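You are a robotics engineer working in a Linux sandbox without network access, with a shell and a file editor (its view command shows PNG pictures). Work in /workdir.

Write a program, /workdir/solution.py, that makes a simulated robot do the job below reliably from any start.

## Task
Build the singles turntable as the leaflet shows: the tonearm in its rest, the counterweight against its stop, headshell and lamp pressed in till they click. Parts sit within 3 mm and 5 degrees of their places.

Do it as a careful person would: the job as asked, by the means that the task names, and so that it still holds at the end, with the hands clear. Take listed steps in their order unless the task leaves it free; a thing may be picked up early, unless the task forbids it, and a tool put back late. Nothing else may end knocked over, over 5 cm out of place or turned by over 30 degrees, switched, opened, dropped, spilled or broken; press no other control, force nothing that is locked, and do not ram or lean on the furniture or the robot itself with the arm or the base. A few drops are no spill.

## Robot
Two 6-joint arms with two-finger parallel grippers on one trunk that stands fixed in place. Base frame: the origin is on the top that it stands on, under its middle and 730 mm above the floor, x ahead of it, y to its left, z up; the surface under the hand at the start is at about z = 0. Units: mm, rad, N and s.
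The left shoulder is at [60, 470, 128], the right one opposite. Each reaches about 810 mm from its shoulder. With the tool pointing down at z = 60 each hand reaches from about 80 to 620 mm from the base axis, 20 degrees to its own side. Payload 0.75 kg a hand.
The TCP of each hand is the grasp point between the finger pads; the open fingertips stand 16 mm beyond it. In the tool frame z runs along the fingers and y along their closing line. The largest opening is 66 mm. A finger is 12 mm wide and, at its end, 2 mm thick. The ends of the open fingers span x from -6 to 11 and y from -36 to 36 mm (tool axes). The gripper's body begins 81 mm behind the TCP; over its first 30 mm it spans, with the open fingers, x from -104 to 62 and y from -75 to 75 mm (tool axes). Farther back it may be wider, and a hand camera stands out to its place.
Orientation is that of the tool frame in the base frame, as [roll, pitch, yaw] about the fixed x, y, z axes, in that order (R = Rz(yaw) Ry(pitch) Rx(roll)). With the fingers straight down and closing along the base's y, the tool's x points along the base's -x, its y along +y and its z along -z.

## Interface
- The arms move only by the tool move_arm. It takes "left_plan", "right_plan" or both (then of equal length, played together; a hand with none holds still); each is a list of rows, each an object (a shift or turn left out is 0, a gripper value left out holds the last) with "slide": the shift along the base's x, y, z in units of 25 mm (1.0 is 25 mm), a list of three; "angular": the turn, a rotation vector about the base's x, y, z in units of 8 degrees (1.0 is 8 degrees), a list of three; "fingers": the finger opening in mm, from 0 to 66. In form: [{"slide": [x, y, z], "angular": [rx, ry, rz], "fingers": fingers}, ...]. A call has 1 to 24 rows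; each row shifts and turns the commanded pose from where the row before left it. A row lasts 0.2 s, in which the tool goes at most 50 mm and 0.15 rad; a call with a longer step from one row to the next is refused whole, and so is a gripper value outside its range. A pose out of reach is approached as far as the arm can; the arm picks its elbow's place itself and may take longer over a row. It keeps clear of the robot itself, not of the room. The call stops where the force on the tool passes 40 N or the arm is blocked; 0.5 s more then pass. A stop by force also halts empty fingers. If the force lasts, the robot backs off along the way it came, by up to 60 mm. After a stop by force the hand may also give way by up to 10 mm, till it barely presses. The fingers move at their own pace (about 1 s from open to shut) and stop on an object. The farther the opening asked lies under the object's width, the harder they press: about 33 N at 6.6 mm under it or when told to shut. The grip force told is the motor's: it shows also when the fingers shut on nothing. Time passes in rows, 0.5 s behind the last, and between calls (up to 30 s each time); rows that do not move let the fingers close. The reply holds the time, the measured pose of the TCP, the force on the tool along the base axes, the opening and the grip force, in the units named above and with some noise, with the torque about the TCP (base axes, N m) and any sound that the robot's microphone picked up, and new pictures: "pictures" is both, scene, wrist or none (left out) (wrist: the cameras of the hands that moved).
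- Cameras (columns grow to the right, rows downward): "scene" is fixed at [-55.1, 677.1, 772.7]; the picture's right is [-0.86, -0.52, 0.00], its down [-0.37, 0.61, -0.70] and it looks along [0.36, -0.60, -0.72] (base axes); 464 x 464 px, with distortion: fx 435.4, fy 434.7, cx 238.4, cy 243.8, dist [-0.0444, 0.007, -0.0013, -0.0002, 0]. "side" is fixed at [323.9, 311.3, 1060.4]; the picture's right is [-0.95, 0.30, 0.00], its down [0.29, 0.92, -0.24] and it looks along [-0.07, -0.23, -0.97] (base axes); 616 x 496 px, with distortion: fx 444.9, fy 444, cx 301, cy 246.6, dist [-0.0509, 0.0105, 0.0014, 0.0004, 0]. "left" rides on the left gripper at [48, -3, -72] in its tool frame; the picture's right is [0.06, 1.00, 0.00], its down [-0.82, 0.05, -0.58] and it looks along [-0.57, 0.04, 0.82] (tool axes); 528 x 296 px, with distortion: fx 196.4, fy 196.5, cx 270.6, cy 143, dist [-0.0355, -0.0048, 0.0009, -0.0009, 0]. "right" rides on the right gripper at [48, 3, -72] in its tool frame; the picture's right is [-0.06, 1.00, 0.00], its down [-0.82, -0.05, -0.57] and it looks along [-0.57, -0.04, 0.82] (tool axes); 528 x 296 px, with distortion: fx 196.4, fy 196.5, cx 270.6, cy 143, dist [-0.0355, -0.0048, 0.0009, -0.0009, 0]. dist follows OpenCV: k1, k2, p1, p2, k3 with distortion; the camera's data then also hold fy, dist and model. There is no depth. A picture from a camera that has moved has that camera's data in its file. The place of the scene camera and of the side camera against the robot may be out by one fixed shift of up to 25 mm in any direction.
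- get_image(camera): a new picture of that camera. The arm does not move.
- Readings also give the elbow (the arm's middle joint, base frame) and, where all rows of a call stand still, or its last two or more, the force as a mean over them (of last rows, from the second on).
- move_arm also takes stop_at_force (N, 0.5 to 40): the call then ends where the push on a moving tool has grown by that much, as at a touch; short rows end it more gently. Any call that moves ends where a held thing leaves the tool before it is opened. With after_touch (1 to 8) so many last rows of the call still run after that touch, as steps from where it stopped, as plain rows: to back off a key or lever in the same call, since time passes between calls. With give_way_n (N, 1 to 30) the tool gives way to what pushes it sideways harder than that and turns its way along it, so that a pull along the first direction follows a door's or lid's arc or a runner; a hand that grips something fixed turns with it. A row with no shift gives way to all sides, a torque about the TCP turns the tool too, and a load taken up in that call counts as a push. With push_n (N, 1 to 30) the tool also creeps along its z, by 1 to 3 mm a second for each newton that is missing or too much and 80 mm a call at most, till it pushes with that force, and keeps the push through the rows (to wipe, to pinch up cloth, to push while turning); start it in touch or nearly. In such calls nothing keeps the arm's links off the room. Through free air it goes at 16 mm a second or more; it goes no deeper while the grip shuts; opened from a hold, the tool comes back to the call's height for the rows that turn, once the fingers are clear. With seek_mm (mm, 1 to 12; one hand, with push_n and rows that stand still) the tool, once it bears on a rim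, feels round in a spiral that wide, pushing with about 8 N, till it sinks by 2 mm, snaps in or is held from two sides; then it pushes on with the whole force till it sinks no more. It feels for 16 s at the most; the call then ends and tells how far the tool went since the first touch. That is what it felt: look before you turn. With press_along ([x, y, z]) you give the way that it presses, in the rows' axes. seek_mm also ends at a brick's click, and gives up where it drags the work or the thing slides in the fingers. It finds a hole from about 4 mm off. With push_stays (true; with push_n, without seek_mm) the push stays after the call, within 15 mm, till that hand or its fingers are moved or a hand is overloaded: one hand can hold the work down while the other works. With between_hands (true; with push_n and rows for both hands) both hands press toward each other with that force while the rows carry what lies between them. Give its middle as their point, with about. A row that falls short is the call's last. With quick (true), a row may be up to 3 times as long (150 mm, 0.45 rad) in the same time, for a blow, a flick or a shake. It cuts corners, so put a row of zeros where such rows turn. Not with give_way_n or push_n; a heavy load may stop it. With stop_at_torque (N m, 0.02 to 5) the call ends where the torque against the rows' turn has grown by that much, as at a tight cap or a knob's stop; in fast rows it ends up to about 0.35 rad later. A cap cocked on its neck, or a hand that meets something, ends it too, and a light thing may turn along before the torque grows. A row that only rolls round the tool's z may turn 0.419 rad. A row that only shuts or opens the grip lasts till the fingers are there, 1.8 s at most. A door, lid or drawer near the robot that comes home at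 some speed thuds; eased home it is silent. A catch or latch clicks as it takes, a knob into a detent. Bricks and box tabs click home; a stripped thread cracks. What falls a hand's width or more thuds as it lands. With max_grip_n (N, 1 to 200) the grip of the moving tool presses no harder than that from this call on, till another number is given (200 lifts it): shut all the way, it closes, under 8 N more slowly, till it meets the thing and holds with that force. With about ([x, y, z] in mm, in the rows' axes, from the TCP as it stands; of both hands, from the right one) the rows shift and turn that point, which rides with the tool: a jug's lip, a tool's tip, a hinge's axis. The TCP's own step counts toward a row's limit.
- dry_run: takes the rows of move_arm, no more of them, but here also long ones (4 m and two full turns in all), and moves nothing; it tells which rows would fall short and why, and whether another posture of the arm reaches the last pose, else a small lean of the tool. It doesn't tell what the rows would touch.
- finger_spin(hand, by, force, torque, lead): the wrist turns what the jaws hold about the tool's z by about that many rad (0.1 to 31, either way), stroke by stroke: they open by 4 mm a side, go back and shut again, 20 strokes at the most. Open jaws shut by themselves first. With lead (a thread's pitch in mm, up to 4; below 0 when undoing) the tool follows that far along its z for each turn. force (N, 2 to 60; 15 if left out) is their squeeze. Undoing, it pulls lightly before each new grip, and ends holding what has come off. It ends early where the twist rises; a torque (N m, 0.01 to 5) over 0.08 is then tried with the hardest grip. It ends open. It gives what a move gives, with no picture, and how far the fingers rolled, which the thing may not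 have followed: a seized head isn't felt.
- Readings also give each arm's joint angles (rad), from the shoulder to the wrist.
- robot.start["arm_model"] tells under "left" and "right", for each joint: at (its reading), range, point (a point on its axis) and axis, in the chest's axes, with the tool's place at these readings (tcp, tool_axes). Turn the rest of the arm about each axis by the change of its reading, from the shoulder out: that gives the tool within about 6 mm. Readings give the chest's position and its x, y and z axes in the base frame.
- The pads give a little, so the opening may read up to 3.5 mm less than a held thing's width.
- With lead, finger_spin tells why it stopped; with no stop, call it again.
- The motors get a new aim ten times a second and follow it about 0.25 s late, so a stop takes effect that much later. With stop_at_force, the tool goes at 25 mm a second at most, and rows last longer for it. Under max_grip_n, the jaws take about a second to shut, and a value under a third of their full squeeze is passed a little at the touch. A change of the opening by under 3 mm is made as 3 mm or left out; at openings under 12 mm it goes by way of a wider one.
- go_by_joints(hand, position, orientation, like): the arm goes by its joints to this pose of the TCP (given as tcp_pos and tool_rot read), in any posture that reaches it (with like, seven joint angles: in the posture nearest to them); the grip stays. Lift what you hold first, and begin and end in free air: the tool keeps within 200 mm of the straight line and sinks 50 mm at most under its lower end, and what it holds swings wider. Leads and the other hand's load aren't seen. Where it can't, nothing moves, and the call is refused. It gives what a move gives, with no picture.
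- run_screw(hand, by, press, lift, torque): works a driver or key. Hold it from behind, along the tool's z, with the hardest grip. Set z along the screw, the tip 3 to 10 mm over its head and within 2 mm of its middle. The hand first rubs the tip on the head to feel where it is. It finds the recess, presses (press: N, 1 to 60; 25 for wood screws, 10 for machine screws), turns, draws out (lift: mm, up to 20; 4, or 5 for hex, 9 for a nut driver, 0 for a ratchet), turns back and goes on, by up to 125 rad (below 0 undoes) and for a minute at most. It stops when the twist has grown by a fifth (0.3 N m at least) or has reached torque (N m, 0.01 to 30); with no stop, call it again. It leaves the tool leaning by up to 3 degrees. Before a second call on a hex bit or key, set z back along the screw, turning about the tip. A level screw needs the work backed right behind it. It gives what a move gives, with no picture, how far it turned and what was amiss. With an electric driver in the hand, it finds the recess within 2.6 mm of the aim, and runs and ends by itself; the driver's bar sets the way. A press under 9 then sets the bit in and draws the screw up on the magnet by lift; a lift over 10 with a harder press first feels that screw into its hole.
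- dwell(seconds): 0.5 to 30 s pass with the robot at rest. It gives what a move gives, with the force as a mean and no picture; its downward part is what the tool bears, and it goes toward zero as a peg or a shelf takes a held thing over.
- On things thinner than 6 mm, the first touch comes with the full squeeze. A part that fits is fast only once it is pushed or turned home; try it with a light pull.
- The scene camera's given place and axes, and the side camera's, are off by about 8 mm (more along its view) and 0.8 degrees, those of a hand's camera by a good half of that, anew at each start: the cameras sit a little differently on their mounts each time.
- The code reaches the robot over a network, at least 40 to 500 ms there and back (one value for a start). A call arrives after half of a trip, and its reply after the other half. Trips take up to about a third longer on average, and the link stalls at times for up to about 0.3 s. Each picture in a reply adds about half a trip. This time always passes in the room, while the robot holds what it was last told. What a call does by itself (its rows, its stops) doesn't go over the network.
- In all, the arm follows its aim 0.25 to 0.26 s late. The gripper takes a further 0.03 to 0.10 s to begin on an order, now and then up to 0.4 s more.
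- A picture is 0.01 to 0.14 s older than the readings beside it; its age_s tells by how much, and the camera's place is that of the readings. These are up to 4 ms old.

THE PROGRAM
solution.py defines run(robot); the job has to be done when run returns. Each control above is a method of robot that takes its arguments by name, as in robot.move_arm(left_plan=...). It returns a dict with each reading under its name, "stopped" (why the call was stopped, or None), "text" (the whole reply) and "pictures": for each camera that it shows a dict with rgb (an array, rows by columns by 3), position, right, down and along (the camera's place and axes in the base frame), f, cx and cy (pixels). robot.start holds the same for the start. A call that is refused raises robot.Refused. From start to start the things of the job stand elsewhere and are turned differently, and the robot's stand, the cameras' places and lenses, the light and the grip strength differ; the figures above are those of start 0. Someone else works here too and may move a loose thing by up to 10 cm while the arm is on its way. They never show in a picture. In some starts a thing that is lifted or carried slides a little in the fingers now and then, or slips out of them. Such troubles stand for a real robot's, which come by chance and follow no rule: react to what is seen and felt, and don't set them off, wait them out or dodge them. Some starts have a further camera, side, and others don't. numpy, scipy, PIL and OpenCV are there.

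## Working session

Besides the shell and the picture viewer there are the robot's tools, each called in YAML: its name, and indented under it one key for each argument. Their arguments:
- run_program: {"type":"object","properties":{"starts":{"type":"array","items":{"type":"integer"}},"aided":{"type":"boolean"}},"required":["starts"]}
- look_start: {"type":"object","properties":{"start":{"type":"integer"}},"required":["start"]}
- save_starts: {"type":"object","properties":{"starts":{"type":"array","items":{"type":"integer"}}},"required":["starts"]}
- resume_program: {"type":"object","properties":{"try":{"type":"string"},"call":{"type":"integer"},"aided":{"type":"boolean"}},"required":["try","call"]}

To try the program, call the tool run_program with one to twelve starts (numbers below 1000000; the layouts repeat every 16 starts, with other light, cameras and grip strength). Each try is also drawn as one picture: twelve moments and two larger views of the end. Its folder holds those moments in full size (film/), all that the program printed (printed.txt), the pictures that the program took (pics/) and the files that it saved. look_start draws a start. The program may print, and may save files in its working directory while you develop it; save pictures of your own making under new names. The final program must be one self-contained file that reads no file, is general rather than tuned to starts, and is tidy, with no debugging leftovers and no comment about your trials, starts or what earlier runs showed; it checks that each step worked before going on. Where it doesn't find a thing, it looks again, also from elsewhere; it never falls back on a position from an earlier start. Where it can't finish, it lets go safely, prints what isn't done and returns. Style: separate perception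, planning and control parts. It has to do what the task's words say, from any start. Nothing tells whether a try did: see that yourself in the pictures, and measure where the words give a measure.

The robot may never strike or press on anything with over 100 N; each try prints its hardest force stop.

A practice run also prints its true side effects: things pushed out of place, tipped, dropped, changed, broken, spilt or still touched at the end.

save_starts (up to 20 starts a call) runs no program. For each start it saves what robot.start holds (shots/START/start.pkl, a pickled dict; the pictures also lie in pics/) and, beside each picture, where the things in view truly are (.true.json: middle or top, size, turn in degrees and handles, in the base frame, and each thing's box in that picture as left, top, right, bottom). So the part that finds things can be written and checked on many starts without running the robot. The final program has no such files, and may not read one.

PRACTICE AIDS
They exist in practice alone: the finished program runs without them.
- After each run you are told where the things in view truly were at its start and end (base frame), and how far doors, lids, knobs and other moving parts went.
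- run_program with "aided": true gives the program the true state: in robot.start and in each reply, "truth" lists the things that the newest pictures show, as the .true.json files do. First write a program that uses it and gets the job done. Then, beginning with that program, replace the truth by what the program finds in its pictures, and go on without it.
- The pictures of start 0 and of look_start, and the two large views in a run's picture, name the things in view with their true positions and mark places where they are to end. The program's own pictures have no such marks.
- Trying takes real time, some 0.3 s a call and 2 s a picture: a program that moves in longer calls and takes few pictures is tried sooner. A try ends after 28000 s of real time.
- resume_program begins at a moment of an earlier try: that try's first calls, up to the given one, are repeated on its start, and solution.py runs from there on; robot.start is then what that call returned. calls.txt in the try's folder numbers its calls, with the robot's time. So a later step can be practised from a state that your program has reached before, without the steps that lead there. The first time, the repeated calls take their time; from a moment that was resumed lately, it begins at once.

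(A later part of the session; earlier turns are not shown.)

```bash
cd /workdir && cat src/50_plan.py
```

```text
# ======================================================================================
# Planning
# ======================================================================================

class Unable(Exception):
    """A step cannot be done as things stand."""


WIDEST = 66.0
PAD = 2.2
STANDOFF = 55


def spins(step):
    return [Pose(turn(Z, angle)) for angle in range(0, 360, step)]


def pointing(compass, tilt):
    """The tool's axes when it points down, leaning by tilt toward a compass direction that its camera faces."""
    return turn(Z, compass) @ turn(Y, 180 - tilt)


def backed(tool, distance):
    return tool @ Pose(t=-distance * Z)


@dataclass(eq=False)
class Grip:
    """A way to hold a part: its pose in the tool's frame, the spot between the pads and its width there."""
    held: Pose
    spot: np.ndarray
    width: float
    cost: float = 0.0

    @property
    def least(self):
        """The least opening that the fingers can read while they hold the part."""
        return max(self.width - 6, 2)

    @property
    def pads(self):
        return self.spot + np.outer((-0.5, 0.5), self.width * Y)

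    def holding(self, held):
        return Grip(held, self.spot, self.width, self.cost)


def grips(middle, across, width, cost=0.0, rolls=(0,)):
    """The grips from all sides that close along a line through a part, from deep ones to those at the very tips."""
    found = []
    for lean, roll, depth in itertools.product(range(0, 360, 10), rolls, (4, 8, 11, 13)):
        R, spot = swing(Y, across) @ turn(Y, lean) @ turn(Z, roll), np.array([PAD, 0, depth])
        found.append(Grip(Pose(R, middle - R @ spot).inv, spot, width, cost + (depth - 4) ** 2 / 40))
    return found


@dataclass
class Misfit:
    """How a part lies against its seat: mm across the way that it goes on, mm short along it, and degrees of tilt."""
    aside: float
    short: float
    tilt: float

    @property
    def none(self):
        return self.aside < 2.5 and abs(self.short) < 2 and self.tilt < 4


@dataclass
class Part:
    """What the job needs to know of a part. Its seat, and the way that it goes on, are in its mate's frame."""
    grips: list
    alike: list         # the turns that leave it as it was
    mate: str
    seat: Pose
    way: np.ndarray
    depth: float        # how far before its seat it first meets its mate
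    guides: tuple       # the points of it that have to be in line with its mate
    forces: tuple       # the pushes that are tried on it in turn, once it has entered
    clicks: bool = False
    spins: bool = False

    def seats(self, mate):
        return [mate @ self.seat @ turn_ for turn_ in (spins(15) if self.spins else self.alike)]

    def nearest_seat(self, mate, pose):
        return min(self.seats(mate), key=lambda seat: np.linalg.norm(seat.R - pose.R))

    def misfit(self, mate, pose):
        seat, way = self.nearest_seat(mate, pose), mate.R @ self.way
        off = seat(self.guides) - pose(self.guides)
        return Misfit(np.linalg.norm(off - np.outer(off @ way, way), axis=1).max(), (off @ way).mean(),
                      degrees_between(seat.R[:, 2], pose.R[:, 2]))

    def has_entered(self, misfit):
        return misfit.aside < 4 and misfit.short < self.depth - 4 and misfit.tilt < 12

    @property
    def slack(self):
        """How it may shift on its mate."""
        return spread(0.8 + 3.2 * np.abs(self.way), (1.2, 1.2, 20 if self.spins else 1.2))


BOTH_WAYS = (0, 180)
PARTS = {
    "hub": Part(grips(35.5 * Z, Y, 50) + grips(58 * Z, Y, 6.6, 8), spins(15),
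                "plinth", Pose(t=BEARING - 23.6 * Z), -Z, 28, (ORIGIN, 30 * Z), (9,)),
    "platter": Part(grips(20 * Z, X + Y, 40.3), spins(90),
                    "hub", Pose(t=31.1 * Z), -Z, 36, (10 * Z, 30 * Z), (9,), spins=True),
    "adapter": Part(grips(5.5 * Z, Y, 37) + grips(7.5 * Z, Y, 37, 1.5), spins(15),
                    "hub", Pose(t=56.4 * Z), -Z, 20.8, (ORIGIN, 15 * Z), (9,)),
    "tonearm": Part(grips(22 * Z, Y, 25.8, rolls=BOTH_WAYS), [Pose()],
                    "plinth", Pose(t=PIVOT + 26 * Z), -Z, 20.9, (ORIGIN, TUBE + REST - PIVOT), (9,)),
    "weight": Part(grips(ORIGIN, Y, 31.5), spins(15) + [spin @ Pose(turn(X, 180)) for spin in spins(15)],
                   "tonearm", Pose(turn(Y, 90), TUBE + 30 * X), -X, 29.1, (-10 * Z, 10 * Z), (6, 10)),
    "headshell": Part(grips(np.array([-28, 0, -3]), Y, 18, rolls=BOTH_WAYS), [Pose()],
                      "tonearm", Pose(t=TUBE - 120.8 * X), X, 10.4, (5 * X, -15 * X), (12, 20, 30), clicks=True),
    "lamp": Part(sum((grips(height * Z, Y, 14, abs(height - 26) / 10) for height in (17, 21, 26, 31, 37)), []), spins(15),
                 "plinth", Pose(t=SOCKET + 0.7 * Z), -Z, 11.4, (ORIGIN, 20 * Z), (12, 20, 30), clicks=True)}


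def as_it_rests(name, pose):
    """A loose part's pose, trued up where it stands or lies about level; a round one gets a level y axis."""
    shape, axis = SHAPES[name], pose.R[:, 2]
    rests = [Z, -Z] + ([unit(axis * [1, 1, 0])] if shape.is_round and abs(axis[2]) < 0.5 else [])
    R = next((swing(axis, rest) for rest in rests if degrees_between(axis, rest) < 6), np.eye(3)) @ pose.R
    if shape.is_round:
        R = swing(Z, R[:, 2]) @ turn(Z, bearing(R[:, 2]) if abs(R[2, 2]) < 0.999 else 0)
    return Pose(R, pose(shape.centre) - R @ shape.centre)


@dataclass
class Stance:
    """A hand at a part, to take it or to leave it."""
    hand: str
    grip: Grip
    tool: Pose
    opening: float
    cost: float


def home(world, hand):
    """The angles at which an arm waits, out of the other's way."""
    linkage = world.linkages[hand]
    return linkage.solve(Pose(pointing(0, 0), linkage.base.t + [230, 0, 110]))


class Planner:
    """Finds clear poses and ways for one hand among the things, with the other arm at home or as given."""

    def __init__(self, world, hand, other=None, leeway=0.0):
        self.world, self.hand, self.linkage, self.leeway = world, hand, world.linkages[hand], leeway
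        other = other or Posture(home(world, OTHER[hand]), WIDEST)
        tool = world.tool(OTHER[hand], other.angles)
        self.things = world.standing()
        self.things.update({name: (SHAPES[name], tool @ world.mean[name]) for name in world.children(OTHER[hand])})
        self.load = [(SHAPES[name], world.mean[name]) for name in world.children(hand)]
        self.robot = [(MAST, Pose()), (GRIPPER, tool), *finger_parts(tool, other.gap),
                      *arm_parts(world.linkages[OTHER[hand]], other.angles)]

    def clearance(self, angles, opening, load=(), without=(), enough=15.0):
        """How near the arm and its load, a list of (shape, pose in the tool), come to anything."""
        tool = self.world.tool(self.hand, angles)
        foot, upper, fore = arm_parts(self.linkage, angles)
        near = [thing for name, thing in self.things.items() if name not in without] + self.robot + [foot]
        moving = [(part, 0) for part in finger_parts(tool, opening)] + [((GRIPPER, tool), 5), (fore, 10)]
        moving += [((shape, tool @ held), 0) for shape, held in load]
        least = min([height_over_table(*part) - margin for part, margin in moving]
                    + [enough, gap_between((GRIPPER, tool), upper, enough)])
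        for (part, margin), thing in itertools.product(moving, near):
            if least > -3:
                least = min(least, gap_between(part, thing, least + margin) - margin)
        return least

    def reach(self, tool):
        """The angles for a pose of the tool and how awkward they are, or None."""
        angles = self.world.angles_for(self.hand, tool)
        room = self.linkage.room(angles)
        if room < 0.04:
            return None
        stretch = max(1.1 - angles[2] + self.linkage.crank, 0)
        return angles, (max(0.35 - room, 0) / 0.15) ** 2 + (stretch / 0.4) ** 2 + (angles[3] / 1.2) ** 2 + (angles[5] / 4) ** 2

    # ---- stances

    def stance(self, name, grip, poses, away, under=np.inf):
        """The best stance at a part in any of some like poses; away is how the part moves there or from there."""
        options = []
        for tool in (pose @ grip.held.inv for pose in poses):
            reached = lean_cost(tool) < under and self.reach(tool)
            if reached:
                options.append((lean_cost(tool) + reached[1], tool))
        best = None
        for (cost, tool), (spare, extra) in itertools.product(sorted(options, key=lambda pair: pair[0]), ((18, 0), (9, 1.5))):
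            opening = min(grip.width + spare, WIDEST)
            if cost + extra < under:
                cost += extra + self._crowding(name, grip, tool, opening, away)
                if cost < under:
                    best, under = Stance(self.hand, grip, tool, opening, cost), cost
        return best

    def _crowding(self, name, grip, tool, opening, away):
        """The cost of how near the hand comes to other things at a stance, and on its ways there and back."""
        if min(gap_between(part, (SHAPES[name], tool @ grip.held), 4)
               for part in finger_parts(tool, opening) + [(GRIPPER, tool)]) < 2 - self.leeway:
            return np.inf
        checks = [(tool, opening, 0.6), (tool, grip.width, 0.6), (backed(tool, 5), opening, 2),
                  (backed(tool, 20), opening, 3), (backed(tool, STANDOFF), opening, 4),
                  (tool.moved(away / 3), grip.width, 1.5), (tool.moved(away), grip.width, 3)]
        cost = 0
        for pose, gap, least in checks:
            reached = self.reach(pose)
            clear = self.clearance(reached[0], gap, without=[name], enough=least + 4) if reached else -9
            if clear < least - self.leeway:
                return np.inf
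            cost = max(cost, 4 * (1 - (clear - least) / 4) ** 2)
        return cost

    def taking(self, name, grip, under=np.inf):
        pose = as_it_rests(name, self.world.pose(name))
        return self.stance(name, grip, [pose @ turn_ for turn_ in PARTS[name].alike], 45 * Z, under)

    def leaving(self, name, grip, under=np.inf):
        part, mate = PARTS[name], self.world.pose(PARTS[name].mate)
        return self.stance(name, grip, part.seats(mate), -(part.depth + 15) * mate.R @ part.way, under)

    def parking(self, name, grip):
        """A stance that lays a held part on a free spot of the table."""
        shape = SHAPES[name]
        spots = [self.linkage.base.t * [1, 1, 0] + radius * heading(compass)
                 for radius in (330, 260, 400, 470) for compass in (0, 20, -20, 40, -40, 60, -60)]
        sides = [turn(Z, compass) @ swing(side, Z) for side in (Z, -Z, X, -X, Y, -Y) for compass in range(0, 360, 45)]
        for spot in spots:
            around = Shape([rod(Z, spot, 0, 60, shape.reach + 45, UNKNOWN)]), Pose()
            if all(gap_between(around, thing) > 0 for thing in self.things.values()):
                poses = [Pose(R, spot - R @ shape.centre * [1, 1, 0] - shape.lowest(R[2]) * Z) for R in sides]
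                stance = self.stance(name, grip, poses, 45 * Z)
                if stance:
                    return stance
        return None

    # ---- ways

    def route(self, start, goal, opening):
        """The postures to pass from start to goal through free air, as low as is safe."""
        ends = [self.clearance(angles, opening, self.load) for angles in (start, goal)]
        far = bool(np.linalg.norm(self.linkage.pose(start).t - self.linkage.pose(goal).t) > 100)
        best, best_spare = None, -np.inf
        for height in (0, 110, 140, 180, 230, 290, 350)[far:]:
            stops = [start, self._raised(start, height), self._raised(goal, height), goal]
            way = np.vstack([np.linspace(a, b, 2 + int(self._distance(a, b) / 20)) for a, b in zip(stops, stops[1:])])
            spare = np.inf
            for angles in way:
                wanted = min(15, *(end - 1.5 + 0.2 * self._distance(angles, at) for end, at in zip(ends, (start, goal))))
                spare = min(spare, self.clearance(angles, opening, self.load) - wanted)
                if spare < min(best_spare, 0):
                    break
            if spare >= 0:
                return stops[1:]
            if spare > best_spare:
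                best, best_spare = stops[1:], spare
        if best_spare < -8:
            raise Unable("no clear way for the arm")
        return best

    def _distance(self, a, b):
        return float(np.linalg.norm((a - b) * [450, 450, 400, 200, 200, 110]))

    def _raised(self, angles, height):
        """The posture that has the tool at least this high, drawn toward the shoulder where the arm falls short."""
        tool = self.linkage.pose(angles)
        rise = max(height - tool.t[2], 0)
        for share in (0, 0.3, 0.6, 1):
            inward = unit((self.linkage.base.t - tool.t) * [1, 1, 0]) * share * rise
            raised = self.linkage.solve(tool.moved(rise * Z + inward), angles)
            if self.linkage.room(raised) > 0:
                return raised
        return angles

    def viewpoint(self, target, start, distance=70, earlier=(), without=()):
        """Angles from which the hand's camera sees a point well, and from another side than the earlier views."""
        options = []
        for compass, tilt, further in itertools.product(range(0, 360, 30), (-15, 0, 15, 30), (0, 40)):
            tool = backed(Pose(pointing(compass, tilt), target), distance + further)
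            reached = self.reach(tool)
            if reached:
                eye = tool(self.world.mean[self.hand, "mount"].t)
                repeated = sum(max(1 - degrees_between(eye - target, other - target) / 45, 0) for other in earlier)
                cost = reached[1] + self._distance(start, reached[0]) / 200 + 8 * repeated + further / 15
                options.append((cost + (tilt / 25) ** 2, reached[0], eye))
        things = [(shape.solids, pose) for name, (shape, pose) in self.things.items() if name not in without]
        spots = target + 10 * np.array([ORIGIN, X, -X, Y, -Y])
        best, under = None, np.inf
        for cost, angles, eye in sorted(options, key=lambda option: option[0]):
            if cost < under and self.clearance(angles, WIDEST) >= 15:
                free = cast(things, eye, unit(spots - eye)).distance > np.linalg.norm(spots - eye, axis=1) - 12
                cost += 10 * (1 - free.mean())
                if cost < under:
                    best, under = angles, cost
        return best, under


def lean_cost(tool):
    """A tool works best pointing down."""
    lean = np.degrees(np.arccos(np.clip(-tool.R[2, 2], -1, 1)))
    return (lean / 22) ** 2 + (max(lean - 50, 0) / 8) ** 2 if lean < 80 else np.inf


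def least_lean_cost(grip, poses):
    return min(lean_cost(pose @ grip.held.inv) for pose in poses)


def nearest_tool(poses, held, like):
    """The tool's pose for that one of a part's like poses which needs the least turn from an earlier choice."""
    return min((pose @ held.inv for pose in poses), key=lambda tool: np.linalg.norm(tool.R - like.R))


@dataclass
class Handover:
    """The stances of two hands that meet in mid-air, and the cost of that and of seating the part after it."""
    giving: Stance
    taking: Stance
    cost: float


class Relay:
    """Plans how the other hand takes a part over from a giver: for a grip that seats it, or else for any grip."""

    COST = 12

    def __init__(self, world, name, giver, to_seat=True):
        self.world, self.name, self.giver, self.to_seat = world, name, giver, to_seat
        self.planner, self.leavings = Planner(world, OTHER[giver]), {}
        part = PARTS[name]
        seats = part.seats(world.pose(part.mate))
        bounds = [(grip.cost + (least_lean_cost(grip, seats) if to_seat else 0), grip) for grip in part.grips]
        self.options = [(bound, grip, grip.holding(grip.held @ turn_)) for bound, grip in bounds if bound < 8
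                        for turn_ in part.alike[::2 if len(part.alike) > 4 else 1]]
        self.axes = np.array([turned.held.R[2] for _, _, turned in self.options]).reshape(-1, 3)
        self.probes = np.array([turned.held.inv(self._edges(turned.width)) for _, _, turned in self.options])

    @staticmethod
    def _edges(width):
        """Points along the edges of the open and the shut fingers."""
        return np.vstack([pose(shape.solids[0].corners[:4] * (1 - share) + shape.solids[0].corners[4:] * share)
                          for opening in (width, width + 12) for shape, pose in finger_parts(Pose(), opening)
                          for share in (0, 0.15, 0.35)])

    def plan(self, grip, under):
        """The best handover from a grip, if it costs under so much."""
        facing = np.flatnonzero(self.axes @ grip.held.R[2] < 0.25)
        if not len(facing):
            return None
        probes = grip.held(self.probes[facing])
        gaps = np.min([shape.distance(pose.inv(probes.reshape(-1, 3))).reshape(len(facing), -1).min(1)
                       for shape, pose in finger_parts(Pose(), grip.width)], 0)
        bounds = np.array([self.options[index][0] for index in facing]) + self.COST + self._tightness(gaps)
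        best, tries = None, 0
        for bound, index in sorted(zip(bounds, facing)):
            if bound >= under or tries > (3 if best else 12):
                break
            _, second, turned = self.options[index]
            cost = self.COST + second.cost + self._tightness(self._gap(grip, turned))
            cost += self._leaving(second) if cost < under and self.to_seat else 0
            if cost < under:
                tries += 1
                meeting = self._meeting(grip, turned, under - cost)
                if meeting:
                    best = Handover(*meeting, cost + meeting[0].cost)
                    under = best.cost - 0.5
        return best

    @staticmethod
    def _tightness(gap):
        return np.where(gap < 2.5, np.inf, 5 * (1 - (np.minimum(gap, 9) - 2.5) / 6.5) ** 2)

    def _leaving(self, grip):
        if grip not in self.leavings:
            stance = self.planner.leaving(self.name, grip, 20)
            self.leavings[grip] = stance.cost if stance else np.inf
        return self.leavings[grip]

    def _gap(self, first, second):
        """How near the two hands come to each other, as the one closes in and the other lets go."""
        def hand(grip, spare, back):
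            tool = backed(grip.held.inv, back)
            return [(part, 0) for part in finger_parts(tool, min(grip.width + spare, WIDEST))] + [((GRIPPER, tool), 5)]

        if min(gap_between(part, (SHAPES[self.name], Pose()), 4) for part, _ in hand(second, 12, 0)) < 2:
            return 0.0
        least = 9.0
        for one, other in (((0, 0), (12, 0)), ((0, 0), (0, 0)), ((12, 0), (0, 0)), ((0, 0), (12, 15)), ((12, 15), (0, 0))):
            for (a, margin), (b, more) in itertools.product(hand(first, *one), hand(second, *other)):
                if least > 2.5:
                    least = min(least, gap_between(a, b, least + margin + more) - margin - more)
        return least

    def _meeting(self, first, second, under):
        """The stances of the giver and the taker at the handiest place to meet, or None."""
        giver, taker = Planner(self.world, self.giver), self.planner
        across = unit(first.held.R[2] - second.held.R[2])
        onward = unit(taker.linkage.base.t - giver.linkage.base.t)
        options = []
        for roll, yaw, x, z in itertools.product(range(0, 360, 30), (-25, 0, 25), (250, 340), (200, 280)):
            pose = Pose(turn(Z, yaw) @ turn(onward, roll) @ swing(across, onward), (x, 0, z))
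            tools = [pose @ grip.held.inv for grip in (first, second)]
            reached = [max(tool.R[2, 2] for tool in tools) < 0.2 and each.reach(tool)
                       for each, tool in zip((giver, taker), tools)]
            if all(reached):
                options.append((0.3 * (reached[0][1] + reached[1][1]) + (z - 200) / 200, tools, reached[0][0]))
        for cost, tools, angles in sorted(options, key=lambda option: option[0])[:8]:
            near = Planner(self.world, taker.hand, Posture(angles, first.width))
            ways = [taker.reach(backed(tools[1], back)) for back in (STANDOFF, 22, 0)]
            if (cost < under and all(ways) and giver.reach(backed(tools[0], STANDOFF))
                    and giver.clearance(angles, first.width, [(SHAPES[self.name], first.held)], [self.name]) >= 15
                    and all(near.clearance(way[0], second.width, (), [self.name], 3) >= 2 for way in ways)):
                return [Stance(each.hand, grip, tool, min(grip.width + 12, WIDEST), cost)
                        for each, grip, tool in zip((giver, taker), (first, second), tools)]
        return None


def choose_grip(world, name):
    """The best stance to take a part, with a view to seating it with that hand or with the other; or None."""
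    part = PARTS[name]
    loose = [as_it_rests(name, world.pose(name)) @ turn_ for turn_ in part.alike]
    seats = part.seats(world.pose(part.mate))
    planners = [Planner(world, hand) for hand in HANDS]
    bounds = [(grip.cost + least_lean_cost(grip, loose), least_lean_cost(grip, seats), grip) for grip in part.grips]
    best, under = None, 30.0
    for (first, last, grip), planner in itertools.product(sorted(bounds, key=lambda each: each[0] + each[1]), planners):
        take = first + last < under and planner.taking(name, grip, under - grip.cost - last)
        leave = take and planner.leaving(name, grip, under - grip.cost - take.cost)
        if leave:
            best, under = take, grip.cost + take.cost + leave.cost - 0.3
    if under < Relay.COST + 3:
        return best
    relays, fallback, found = {hand: Relay(world, name, hand) for hand in HANDS}, None, 0
    for (first, _, grip), planner in itertools.product(sorted(bounds, key=lambda each: each[0]), planners):
        take = found < 3 and first + Relay.COST < under and planner.taking(name, grip, under - Relay.COST - grip.cost)
        handover = take and relays[planner.hand].plan(grip, under - grip.cost - take.cost)
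        if take and not (fallback and fallback.cost <= take.cost):
            fallback = take
        if handover:
            best, under, found = take, grip.cost + take.cost + handover.cost - 1, found + 1
    return best or fallback
```

```bash
cd /workdir && cat src/35_world.py && cat src/40_find.py
```

```text
HANDS = ("left", "right")
OTHER = {"left": "right", "right": "left"}
FINGER_NAMES = {hand: [f"{hand} finger {index}" for index in (0, 1)] for hand in HANDS}

# Rounds of a fit: each is a search width and the falling tolerances with which edges are matched, in pixels.
NEAR = ((9, (4, 2.5, 1.8)), (5, (1.8, 1.3)), (4, (1, 0.8, 0.8)))
FAR = ((36, (20, 14, 10)), (20, (9, 6, 4))) + NEAR


def spread(shift, angle):
    """The covariance of a small change of pose, from its spreads in mm and degrees."""
    return np.diag(np.r_[np.broadcast_to(shift, 3), np.radians(np.broadcast_to(angle, 3))] ** 2)


# How a thing may shift unseen: one that lies anyhow, one that can only slide on the table, and one in the fingers.
TUMBLING = spread(4, 12)
SLIDING = spread((6, 6, 0.02), (0.01, 0.01, 3))
SLIPPING = spread((4, 0.4, 4), (3, 10, 3))


@dataclass
class Posture:
    """What an arm's motors read."""
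    angles: np.ndarray
    gap: float


@dataclass(eq=False)
class View:
    """A hand camera's picture with the postures that both arms had."""
    hand: str
    picture: Picture
    postures: dict


class World:
    """A joint estimate of where the things are and of how the arms and their cameras differ from the readings.

    Each entry of mean is a Pose or a vector and has its rows in one covariance. A thing's pose is kept in the
    frame of its parent: the base (None), the plinth or a hand. Each view has an entry for the error of its own.
    A thing's slack is the covariance of a shift that it may undergo unseen.
    """

    WANDER = spread(0.9, 0.25)

    def __init__(self, linkages, mounts):
        self.linkages = linkages
        self.mean, self.sizes, self.parent, self.slack, self.views = {}, {}, {}, {}, []
        self.covariance = np.zeros((0, 0))
        for hand in HANDS:
            offsets, sags = np.radians([1.2, 1.2, 1.5, 3, 2, 2]), np.full(6, 0.008)
            self._add((hand, "joints"), np.zeros(12), np.diag(np.r_[offsets, sags] ** 2))
            self._add((hand, "tool"), Pose(), spread(2.0, 0.4))
            self._add((hand, "mount"), mounts[hand], spread(4.0, 0.4))

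    # ---- bookkeeping

    def copy(self):
        other = copy.copy(self)
        for name in ("mean", "sizes", "parent", "slack", "views", "covariance"):
            setattr(other, name, getattr(self, name).copy())
        return other

    def adopt(self, other):
        vars(self).update(vars(other.copy()))

    def _rows(self, key):
        start = sum(itertools.islice(self.sizes.values(), list(self.sizes).index(key)))
        return slice(start, start + self.sizes[key])

    def _add(self, key, value, covariance):
        self.mean[key], self.sizes[key] = value, len(covariance)
        self.covariance = block_diag(self.covariance, covariance)

    def _drop(self, key):
        rows = self._rows(key)
        self.covariance = np.delete(np.delete(self.covariance, rows, 0), rows, 1)
        del self.mean[key], self.sizes[key]

    def doubt(self, key, covariance):
        self.covariance[self._rows(key), self._rows(key)] += covariance

    def loosen(self, name, share=1.0):
        self.doubt(name, share ** 2 * self.slack[name])

    def put(self, name, pose, slack, parent=None, share=1.0):
        """Set a thing anew, doubted by a share of its slack."""
        self.forget(name)
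        self._add(name, pose, share ** 2 * slack)
        self.parent[name], self.slack[name] = parent, slack

    def forget(self, name):
        if name in self.parent:
            self._drop(name)
            del self.parent[name], self.slack[name]

    def add_view(self, view):
        """Take in a view; its error is the more like that of the hand's last view the nearer the two are."""
        last, share = self._last_view(view.hand, view.postures[view.hand].angles)
        self._add(view, np.zeros(6), (1 - share ** 2) * self.WANDER)
        if last:
            old, new = self._rows(last), self._rows(view)
            self.mean[view] = share * self.mean[last]
            self.covariance[new] += share * self.covariance[old]
            self.covariance[:, new] += share * self.covariance[:, old]
        self.views.append(view)
        for name in self.parent:
            self.doubt(name, spread(0.04, 0.01))

    def drop_views(self):
        """Let go of all views but each hand's last."""
        last = {view.hand: view for view in self.views}.values()
        for view in self.views:
            if view not in last:
                self._drop(view)
        self.views = list(last)

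    # ---- the arms

    def _last_view(self, hand, angles):
        for view in reversed(self.views):
            if view.hand == hand:
                linkage = self.linkages[hand]
                step = linkage.pose(angles).step_to(linkage.pose(view.postures[hand].angles))
                return view, 0.97 * np.exp(-np.linalg.norm(step * [1, 1, 1, 250, 250, 250]) / 200)
        return None, 0.0

    def _joint_errors(self, hand, angles):
        """How the offsets and the sags of the joints enter their true angles."""
        return np.hstack([np.eye(6), np.diag(self.linkages[hand].jacobian(angles)[2] / 300)])

    def tool(self, hand, angles, view=None):
        """The tool's true pose at these readings."""
        last, share = (view, 1.0) if view else self._last_view(hand, angles)
        true = angles + self._joint_errors(hand, angles) @ self.mean[hand, "joints"]
        pose = self.linkages[hand].pose(true) @ self.mean[hand, "tool"]
        return pose.nudged(share * self.mean[last]) if last else pose

    def angles_for(self, hand, pose, like=None):
        """The readings at which the tool truly has this pose, or None out of reach."""
        linkage = self.linkages[hand]
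        true = linkage.solve(pose @ self.mean[hand, "tool"].inv, like)
        if true is None:
            return None
        angles = true - self._joint_errors(hand, true) @ self.mean[hand, "joints"]
        for _ in range(2):
            slopes = linkage.jacobian(true) / [[200], [200], [200], [1], [1], [1]]
            miss = self.tool(hand, angles).step_to(pose) / [200, 200, 200, 1, 1, 1]
            angles = angles + np.linalg.solve(slopes.T @ slopes + 1e-4 * np.eye(6), slopes.T @ miss)
        return angles

    def view_tool(self, view, hand=None):
        hand = hand or view.hand
        return self.tool(hand, view.postures[hand].angles, view if hand == view.hand else None)

    def camera(self, view):
        return self.view_tool(view) @ self.mean[view.hand, "mount"]

    # ---- the things

    def _parent_pose(self, name, view):
        parent = self.parent[name]
        return Pose() if parent is None else self.view_tool(view, parent) if parent in HANDS else self.mean[parent]

    def pose(self, name, view=None):
        """A thing's pose in the base frame; a held thing needs the view that tells its hand's posture."""
        return self._parent_pose(name, view) @ self.mean[name]

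    def centre(self, name):
        return self.pose(name)(SHAPES[name].centre)

    def children(self, parent):
        return [name for name in self.parent if self.parent[name] == parent]

    def standing(self, without=()):
        """The things that no hand holds, by name, as (shape, pose)."""
        return {name: (SHAPES[name], self.pose(name)) for name, parent in self.parent.items()
                if parent not in HANDS and name not in without}

    def scene(self, view, without=()):
        """All that a view may show, by name, as (solids, pose)."""
        things = {name: (SHAPES[name].solids, self.pose(name, view)) for name in self.parent if name not in without}
        things["mast"] = MAST.solids, Pose()
        for hand, posture in view.postures.items():
            tool = self.view_tool(view, hand)
            for index, (shape, pose) in enumerate(arm_parts(self.linkages[hand], posture.angles)):
                things[f"{hand} arm {index}"] = shape.solids, pose
            if hand != view.hand:
                things["other hand"] = GRIPPER.solids + ([] if self.children(hand) else SPAN.solids), tool
            if hand == view.hand or self.children(hand):
                for name, (shape, pose) in zip(FINGER_NAMES[hand], finger_parts(tool, posture.gap)):
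                    things[name] = shape.solids, pose
        return things

    # ---- fitting to pictures

    def _linearise(self, view, names, search):
        """The edges of the named things in a view, and how they move in it with each entry of the estimate."""
        scene, camera = self.scene(view), self.camera(view)
        order, things = list(scene), list(scene.values())
        measure_cast(view.picture, things, camera)
        edges = Edges(view.picture, things, camera, [order.index(name) for name in names if name in scene], search)
        if not len(edges.owner):
            return None
        slopes = edges.slopes(camera)

        def effect(origin, axes=np.eye(3)):
            return np.c_[slopes @ axes, np.cross(edges.world - origin, slopes) @ axes]

        jacobian = np.zeros((len(slopes), len(self.covariance)))
        jacobian[:, self._rows((view.hand, "mount"))] = -effect(camera.t, self.view_tool(view).R)
        edges.names = np.array(order, object)[edges.owner]
        for name in set(edges.names) & set(self.parent):
            own, parent = edges.names == name, self.parent[name]
            jacobian[own, self._rows(name)] = effect(scene[name][1].t, self._parent_pose(name, view).R)[own]
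            if parent in self.parent:
                jacobian[own, self._rows(parent)] = effect(self.mean[parent].t)[own]
        for hand, posture in view.postures.items():
            carried = np.isin(edges.names, FINGER_NAMES[hand] + self.children(hand))[:, None] - 1.0 * (hand == view.hand)
            tool = self.view_tool(view, hand)
            last, share = (view, 1.0) if hand == view.hand else self._last_view(hand, posture.angles)
            by_joints = self.linkages[hand].jacobian(posture.angles) @ self._joint_errors(hand, posture.angles)
            jacobian[:, self._rows((hand, "tool"))] = carried * effect(tool.t, tool.R)
            jacobian[:, self._rows((hand, "joints"))] = carried * effect(tool.t) @ by_joints
            if last:
                jacobian[:, self._rows(last)] = carried * effect(tool.t) * share
        _, solid, count = np.unique(edges.owner * 100 + edges.solid, return_inverse=True, return_counts=True)
        edges.weight = edges.trust / (1 + count[solid] / 40)
        return edges, jacobian

    def fit(self, views, names, rounds=NEAR):
        """Bring the estimate into line with the edges of the named things in the views, and tell each one's support."""
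        prior = np.linalg.inv(self.covariance)
        total = np.zeros(len(prior))
        for search, blurs in rounds:
            seen = [pair for pair in (self._linearise(view, names, search) for view in views) if pair]
            step = np.zeros(len(prior))
            for blur in blurs:
                information, pull = prior.copy(), -prior @ total
                for edges, jacobian in seen:
                    offset, sure = edges.assign(jacobian @ step, blur)
                    weighted = jacobian * (0.6 * sure * edges.weight / blur ** 2)[:, None]
                    information += weighted.T @ jacobian
                    pull += weighted.T @ offset
                step = np.linalg.solve(information, pull)
            total += step
            for key, value in self.mean.items():
                change = step[self._rows(key)]
                self.mean[key] = value.nudged(change) if isinstance(value, Pose) else value + change
        self.covariance = np.linalg.inv(information)
        self.covariance = (self.covariance + self.covariance.T) / 2
        found, count = dict.fromkeys(names, 0.0), dict.fromkeys(names, 0.0)
        for edges, jacobian in seen:
            sure = edges.assign(jacobian @ step, 0.9)[1]
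            for name in names:
                own = edges.names == name
                found[name] += edges.trust[own] @ sure[own]
                count[name] += edges.trust[own].sum()
        return {name: Support(found[name] / max(count[name], 1e-6), count[name]) for name in names}


@dataclass
class Support:
    """The share of a thing's edges that the pictures bear out, and how many were in view."""
    share: float
    count: float

    @property
    def weak(self):
        return self.count > 15 and self.share < 0.6

    @property
    def denies(self):
        return self.count > 15 and self.share < 0.3
RANDOM = np.random.default_rng(1)
WORK_AREA = np.array([[-40, -640], [760, 640]])
SEARCH_SPOTS = [np.array([x, y, 10]) for x in (70, 200, 330, 460) for y in range(-585, 586, 130)]
SIGHT = 420
UPRIGHT = ("plinth", "board", "leaflet")


class Evidence:
    """What a view shows beyond the things that are known: for each material, its log odds at each pixel."""

    def __init__(self, world, view, without=()):
        self.picture, self.camera = view.picture, world.camera(view)
        things = list(world.scene(view, without).values())
        measure_cast(self.picture, things, self.camera)
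        shape = self.picture.rgb.shape[:2]
        rays = self.picture.all_rays @ self.camera.R.T
        hits = cast(things, self.camera.t, rays)
        places = self.camera.t + rays * hits.distance[:, None]
        within = np.all((places[:, :2] > WORK_AREA[0]) & (places[:, :2] < WORK_AREA[1]), 1)
        material = np.where(within, hits.material, UNKNOWN).reshape(shape).astype(np.uint8)
        self.rays, self.places = rays.reshape(*shape, 3), places.reshape(*shape, 3)
        self.depth = cv2.erode(hits.distance.reshape(shape).astype(np.float32), np.ones((3, 3)))
        self.tones = self.picture.tones(self.picture.smooth)
        near = np.ones((5, 5), np.uint8)
        murky = (cv2.dilate(material, near) != cv2.erode(material, near)) | (material >= PAPER)
        chances = np.array([np.exp(likeness(self.tones, m) + TONE_PEAK[m]) for m in range(UNKNOWN + 1)])
        otherwise = np.exp(self._expected(material)) + 0.04 * chances.sum(0)
        self.odds = np.log(chances / otherwise + 0.1).astype(np.float32)
        self.odds[:, murky] = np.minimum(self.odds[:, murky], 0)

    def _expected(self, material):
        """The log likelihood of each pixel if it shows what is known; large surfaces are held to their own shade."""
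        broad = likeness(self.tones, material)
        expected = broad + TONE_PEAK[material]
        for surface in (TABLE, WOOD, TEAL, MAT):
            own = material == surface
            weights = own * np.exp(broad / 3)
            for _ in range(2):
                sums = cv2.boxFilter(np.dstack([self.tones * weights[..., None], weights]), -1, (31, 31))
                shade = (sums[..., :3] + 0.02 * TONE_MEAN[surface]) / (sums[..., 3:] + 0.02)
                miss = (self.tones - shade) @ TONE_WHITENING[surface].T
                miss[..., 0] *= np.where(miss[..., 0] < 0, 0.7, 2.0)
                local = -4 * np.log1p((miss ** 2).sum(-1) / 5)
                weights = own * np.exp((broad + local) / 3)
            expected[own] = local[own] + TONE_PEAK[surface]
        return expected

    def rate(self, shape, Rs, ts, blur):
        """About the summed log odds of the pixels that the shape would cover, for many poses at once."""
        score = np.zeros(len(ts))
        centres = self.camera.inv(ts + Rs @ shape.centre)
        margin = -shape.reach * self.picture.focal[0] / np.maximum(centres[:, 2:], 30)
        shown = np.flatnonzero((centres[:, 2] > 30) & (np.linalg.norm(centres, axis=1) < SIGHT + shape.reach)
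                               & self.picture.holds(self.picture.project(centres), margin))
        if not len(shown):
            return score
        spots, seen = shape.spots
        Rs, ts = (self.camera.R.T @ Rs[shown]).astype(np.float32), self.camera.inv(ts[shown]).astype(np.float32)
        points = spots[:, :3].astype(np.float32) @ Rs.transpose(0, 2, 1) + ts[:, None]
        eyes = -np.einsum("nij,ni->nj", Rs, ts)
        distance = np.linalg.norm(points, axis=-1)
        facing = (eyes @ spots[:, 3:6].T - (spots[:, :3] * spots[:, 3:6]).sum(1)).clip(0)
        area = spots[0, 7] * facing * self.picture.focal[0] ** 2 / np.maximum(points[..., 2], 30) ** 3
        area *= seen[((eyes - shape.centre) @ shape.SIDES.T).argmax(1)] & (points[..., 2] > 30)
        pixels = self.picture.project(points).astype(np.float32)
        area *= cv2.remap(self.depth, pixels, None, cv2.INTER_NEAREST) > distance - 8
        for material in np.unique(spots[:, 6]).astype(int):
            own = spots[:, 6] == material
            odds = cv2.dilate(self.odds[material], np.ones((3, 3))) if blur > 1.2 else self.odds[material]
            odds = cv2.GaussianBlur(odds, (0, 0), blur)
            values = cv2.remap(odds, np.ascontiguousarray(pixels[:, own]), None, cv2.INTER_LINEAR)
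            score[shown] += (values * area[:, own]).sum(1)
        return score

    def judge(self, shape, pose, camera):
        """The summed log odds of the pixels that the shape covers, seen from camera, and how many they are."""
        pose = self.camera @ camera.inv @ pose
        offset = pose(shape.centre) - self.camera.t
        near = self.rays @ offset > np.sqrt(max(offset @ offset - shape.reach ** 2, 0))
        hits = cast([(shape.solids, pose)], self.camera.t, self.rays[near].astype(float))
        shown = (hits.owner == 0) & (hits.distance < self.depth[near] + 4) & ~np.isin(hits.material, NONDESCRIPT)
        odds = self.odds[:, near][hits.material[shown], shown]
        return np.array([odds.sum(), len(odds)], float)

    def propose(self, shape, Rs):
        """For each rotation a place that lays a spot of the shape on a likely pixel, about as if it rested there."""
        spots = shape.spots[0]
        picked = spots[RANDOM.integers(len(spots), size=len(Rs))]
        ts = np.full((len(Rs), 3), np.nan)
        lowest = (Rs[:, 2] @ spots[:, :3].T).min(1)
        for material in np.unique(picked[:, 6]).astype(int):
            own = np.flatnonzero(picked[:, 6] == material)
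            chance = cv2.GaussianBlur(self.odds[material], (0, 0), 1.2).clip(0).ravel().astype(float) ** 2
            if chance.sum() > 1:
                pixels = RANDOM.choice(len(chance), len(own), p=chance / chance.sum())
                rays, behind = self.rays.reshape(-1, 3)[pixels], self.places.reshape(-1, 3)[pixels]
                offsets = np.einsum("nij,nj->ni", Rs[own], picked[own, :3])
                floor = np.where(RANDOM.random(len(own)) < 0.6, behind[:, 2], RANDOM.choice([0, 16, DECK], len(own)))
                way = (floor + offsets[:, 2] - lowest[own] - self.camera.t[2]) / np.minimum(rays[:, 2], -0.1)
                ts[own] = self.camera.t + rays * way[:, None] - offsets
        return ts


def random_rotations(count, upright):
    """Any heading; unless upright, half of them lie on one of the thing's six sides and half are anyhow."""
    yaws = Rotation.from_rotvec(RANDOM.uniform(0, 2 * np.pi, (count, 1)) * Z).as_matrix()
    if upright:
        return yaws
    sides = np.array([swing(side, Z) for side in (Z, Z, -Z, X, -X, Y, -Y)])
    anyhow = Rotation.from_quat(RANDOM.normal(size=(count, 4))).as_matrix()
    return np.where(RANDOM.random((count, 1, 1)) < 0.5, yaws @ sides[RANDOM.integers(7, size=count)], anyhow)


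def distinct(shape, Rs, ts, scores, count, apart):
    """The indices of the best poses that differ from each other by so many mm at the thing's ends."""
    probes = shape.centre + shape.reach * (np.array([Z, -Z]) if shape.is_round else np.array([X, -X, Y]))
    marks = (probes @ Rs.transpose(0, 2, 1) + ts[:, None]).reshape(len(ts), -1) / np.sqrt(len(probes))
    left, chosen = np.argsort(-scores), []
    while len(left) and len(chosen) < count:
        chosen.append(left[0])
        left = left[np.linalg.norm(marks[left] - marks[left[0]], axis=1) > apart]
    return np.array(chosen)


def climb(shape, evidence, Rs, ts, upright=False, count=4):
    """From many guesses, the few poses at which the shape explains the evidence best, the best first."""
    def rate(Rs, ts, blur):
        return sum(each.rate(shape, Rs, ts, blur) for each in evidence)

    freedom = np.array([1, 1, 0, 0, 0, 1] if upright else [1] * 6)
    size = np.sqrt(shape.reach / 30)
    scores = rate(Rs, ts, 2.0)
    for keep, children, stride, blur in ((80, 16, 5, 2), (50, 24, 3.5, 1.5), (30, 30, 2.5, 1), (20, 40, 1.6, 1),
                                         (12, 50, 1.1, 0.7), (10, 50, 0.7, 0.7)):
        best = distinct(shape, Rs, ts, scores, keep, 6 * size)
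        Rs, ts = np.repeat(Rs[best], children, 0), np.repeat(ts[best], children, 0)
        steps = RANDOM.normal(size=(len(ts), 6)) * freedom * stride * size * RANDOM.uniform(0.3, 1.2, (len(ts), 1))
        steps[::children] = 0
        centres = ts + Rs @ shape.centre + steps[:, :3]
        Rs = Rotation.from_rotvec(1.6 * steps[:, 3:] / shape.reach).as_matrix() @ Rs
        ts = centres - Rs @ shape.centre
        scores = rate(Rs, ts, blur)
        best = np.arange(0, len(ts), children) + scores.reshape(-1, children).argmax(1)
        Rs, ts, scores = Rs[best], ts[best], scores[best]
    return [Pose(Rs[i], ts[i]) for i in distinct(shape, Rs, ts, scores, count, 10 * size)]


def guesses(shape, evidence, upright=False, near=None, within=np.inf, count=4):
    """Likely poses of a thing that rests somewhere in view."""
    Rs = random_rotations(len(evidence) * (12000 // len(evidence)), upright)
    ts = np.vstack([each.propose(shape, share) for each, share in zip(evidence, np.split(Rs, len(evidence)))])
    if upright:
        ts[:, 2] *= 0
    centres = (ts + Rs @ shape.centre)[:, :2]
    good = np.all((centres > WORK_AREA[0]) & (centres < WORK_AREA[1]), 1)
    if near is not None:
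        good &= np.linalg.norm(centres - near[:2], axis=1) < within
    good = np.flatnonzero(good)
    good = RANDOM.permutation(good)[:4000]
    return climb(shape, evidence, Rs[good], ts[good], upright, count) if len(good) else []


@dataclass
class Sighting:
    """A pose of a thing, with the estimate that holds it and how well the views bear it out."""
    world: World
    support: Support
    odds: float
    pixels: float
    merit: float

    @property
    def promising(self):
        return self.merit > 3 and self.odds > 0

    @property
    def sound(self):
        return self.support.share > 0.4 and self.odds > 0.1 * self.pixels > 0


def weigh(world, name, pose, views, evidence, rounds):
    """Try a pose of a thing that stands free: fit it to the views in a copy of the world, and rate the result."""
    world, shape = world.copy(), SHAPES[name]
    if name in UPRIGHT:
        world.put(name, pose, SLIDING, share=2.5)
    else:
        world.put(name, pose, TUMBLING)
    support = world.fit(views, [name], rounds)[name]
    pose = world.mean[name]
    odds, pixels = sum(each.judge(shape, pose, world.camera(view)) for each, view in zip(evidence, views))
    gap = min([height_over_table(shape, pose)]
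              + [gap_between((shape, pose), other) for other in world.standing([name] + world.children(name)).values()])
    merit = odds / 25 + support.count * (support.share - 0.4) - min(max(abs(gap) - 1, 0) ** 2, 40)
    return Sighting(world, support, odds, pixels, merit)


def flipped(name, pose):
    middle = Pose(t=BULK[name] * Z)
    return pose @ middle @ Pose(turn(X, 180)) @ middle.inv


def sight(world, name, views, near=None, within=np.inf, rounds=NEAR):
    """The likely poses of a thing that stands free somewhere in the views, the likeliest first."""
    evidence = [Evidence(world, view, [name] + world.children(name)) for view in views]
    shape = STOCKED_BOARD if name == "board" and name not in world.parent else SHAPES[name]
    poses = guesses(shape, evidence, name in UPRIGHT, near, within)
    if name == "platter":
        poses = poses[:2] + guesses(shape, evidence, True, near, within, count=2)
    if name in world.parent:
        poses.append(world.pose(name))
    found = [weigh(world, name, pose, views, evidence, rounds) for pose in poses]
    for _ in range(2 if found and name in BULK else 0):
        best = max(found, key=lambda each: each.merit).world.pose(name)
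        level = Pose(swing(best.R[:, 2], np.sign(best.R[2, 2]) * Z))
        middle = Pose(t=best(BULK[name] * Z))
        for pose in (flipped(name, best), middle @ level @ middle.inv @ best):
            found.append(weigh(world, name, pose, views, evidence, rounds))
    return sorted(found, key=lambda each: -each.merit)


def match(world, view, names):
    """A copy of the world that is fitted to the named things and the fingers in a view, and each one's support."""
    def attempt(rounds):
        trial = world.copy()
        support = trial.fit([view], names + sum(FINGER_NAMES.values(), []), rounds)
        return sum(each.share * each.count for each in support.values()), trial, support

    best = attempt(NEAR)
    if best[0] < 0.6 * sum(each.count for each in best[2].values()):
        wide = attempt(FAR[1:])
        best = wide if wide[0] > 1.05 * best[0] else best
    return best[1:]


def track(world, view, name, support):
    """A pose of a thing, within its slack, that the view bears out clearly better than the known one; or None."""
    spreads = np.sqrt(np.diag(world.slack[name]))
    wide = spreads * np.repeat([1, SHAPES[name].reach], 3) > 3
    best, least = None, max(support.share + 0.12, 0.5)
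    for step in [np.zeros(6), *(1.5 * sign * row for row in np.diag(spreads)[wide] for sign in (-1, 1))]:
        trial = world.copy()
        trial.loosen(name)
        trial.mean[name] = trial.mean[name].nudged(step)
        found = trial.fit([view], [name] + world.children(name), FAR[1:])[name]
        if found.share > least and found.count > 0.7 * support.count:
            best, least = trial.mean[name], found.share
        if best and least > 0.7:
            break
    if not best and support.denies and world.parent[name] is None:
        found = sight(world, name, [view], world.centre(name), 140, FAR[1:])
        if found[0].sound and found[0].support.count > 30 and not found[0].support.weak:
            best = found[0].world.mean[name]
    return best


def observe(world, view, without=()):
    """Take in a view, follow things that have shifted, and tell each thing's support. A denied one stays as it was."""
    world.add_view(view)
    names = [name for name in world.parent if name not in without]
    fitted, support = match(world, view, names)
    for name in sorted(names, key=lambda name: -support[name].count):
        pose = support[name].weak and track(fitted, view, name, support[name])
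        if pose:
            world.mean[name] = pose
            world.loosen(name)
            fitted, support = match(world, view, names)
    if any(support[name].denies for name in names):
        fitted = match(world, view, [name for name in names if not support[name].denies])[0]
    world.adopt(fitted)
    return support
```

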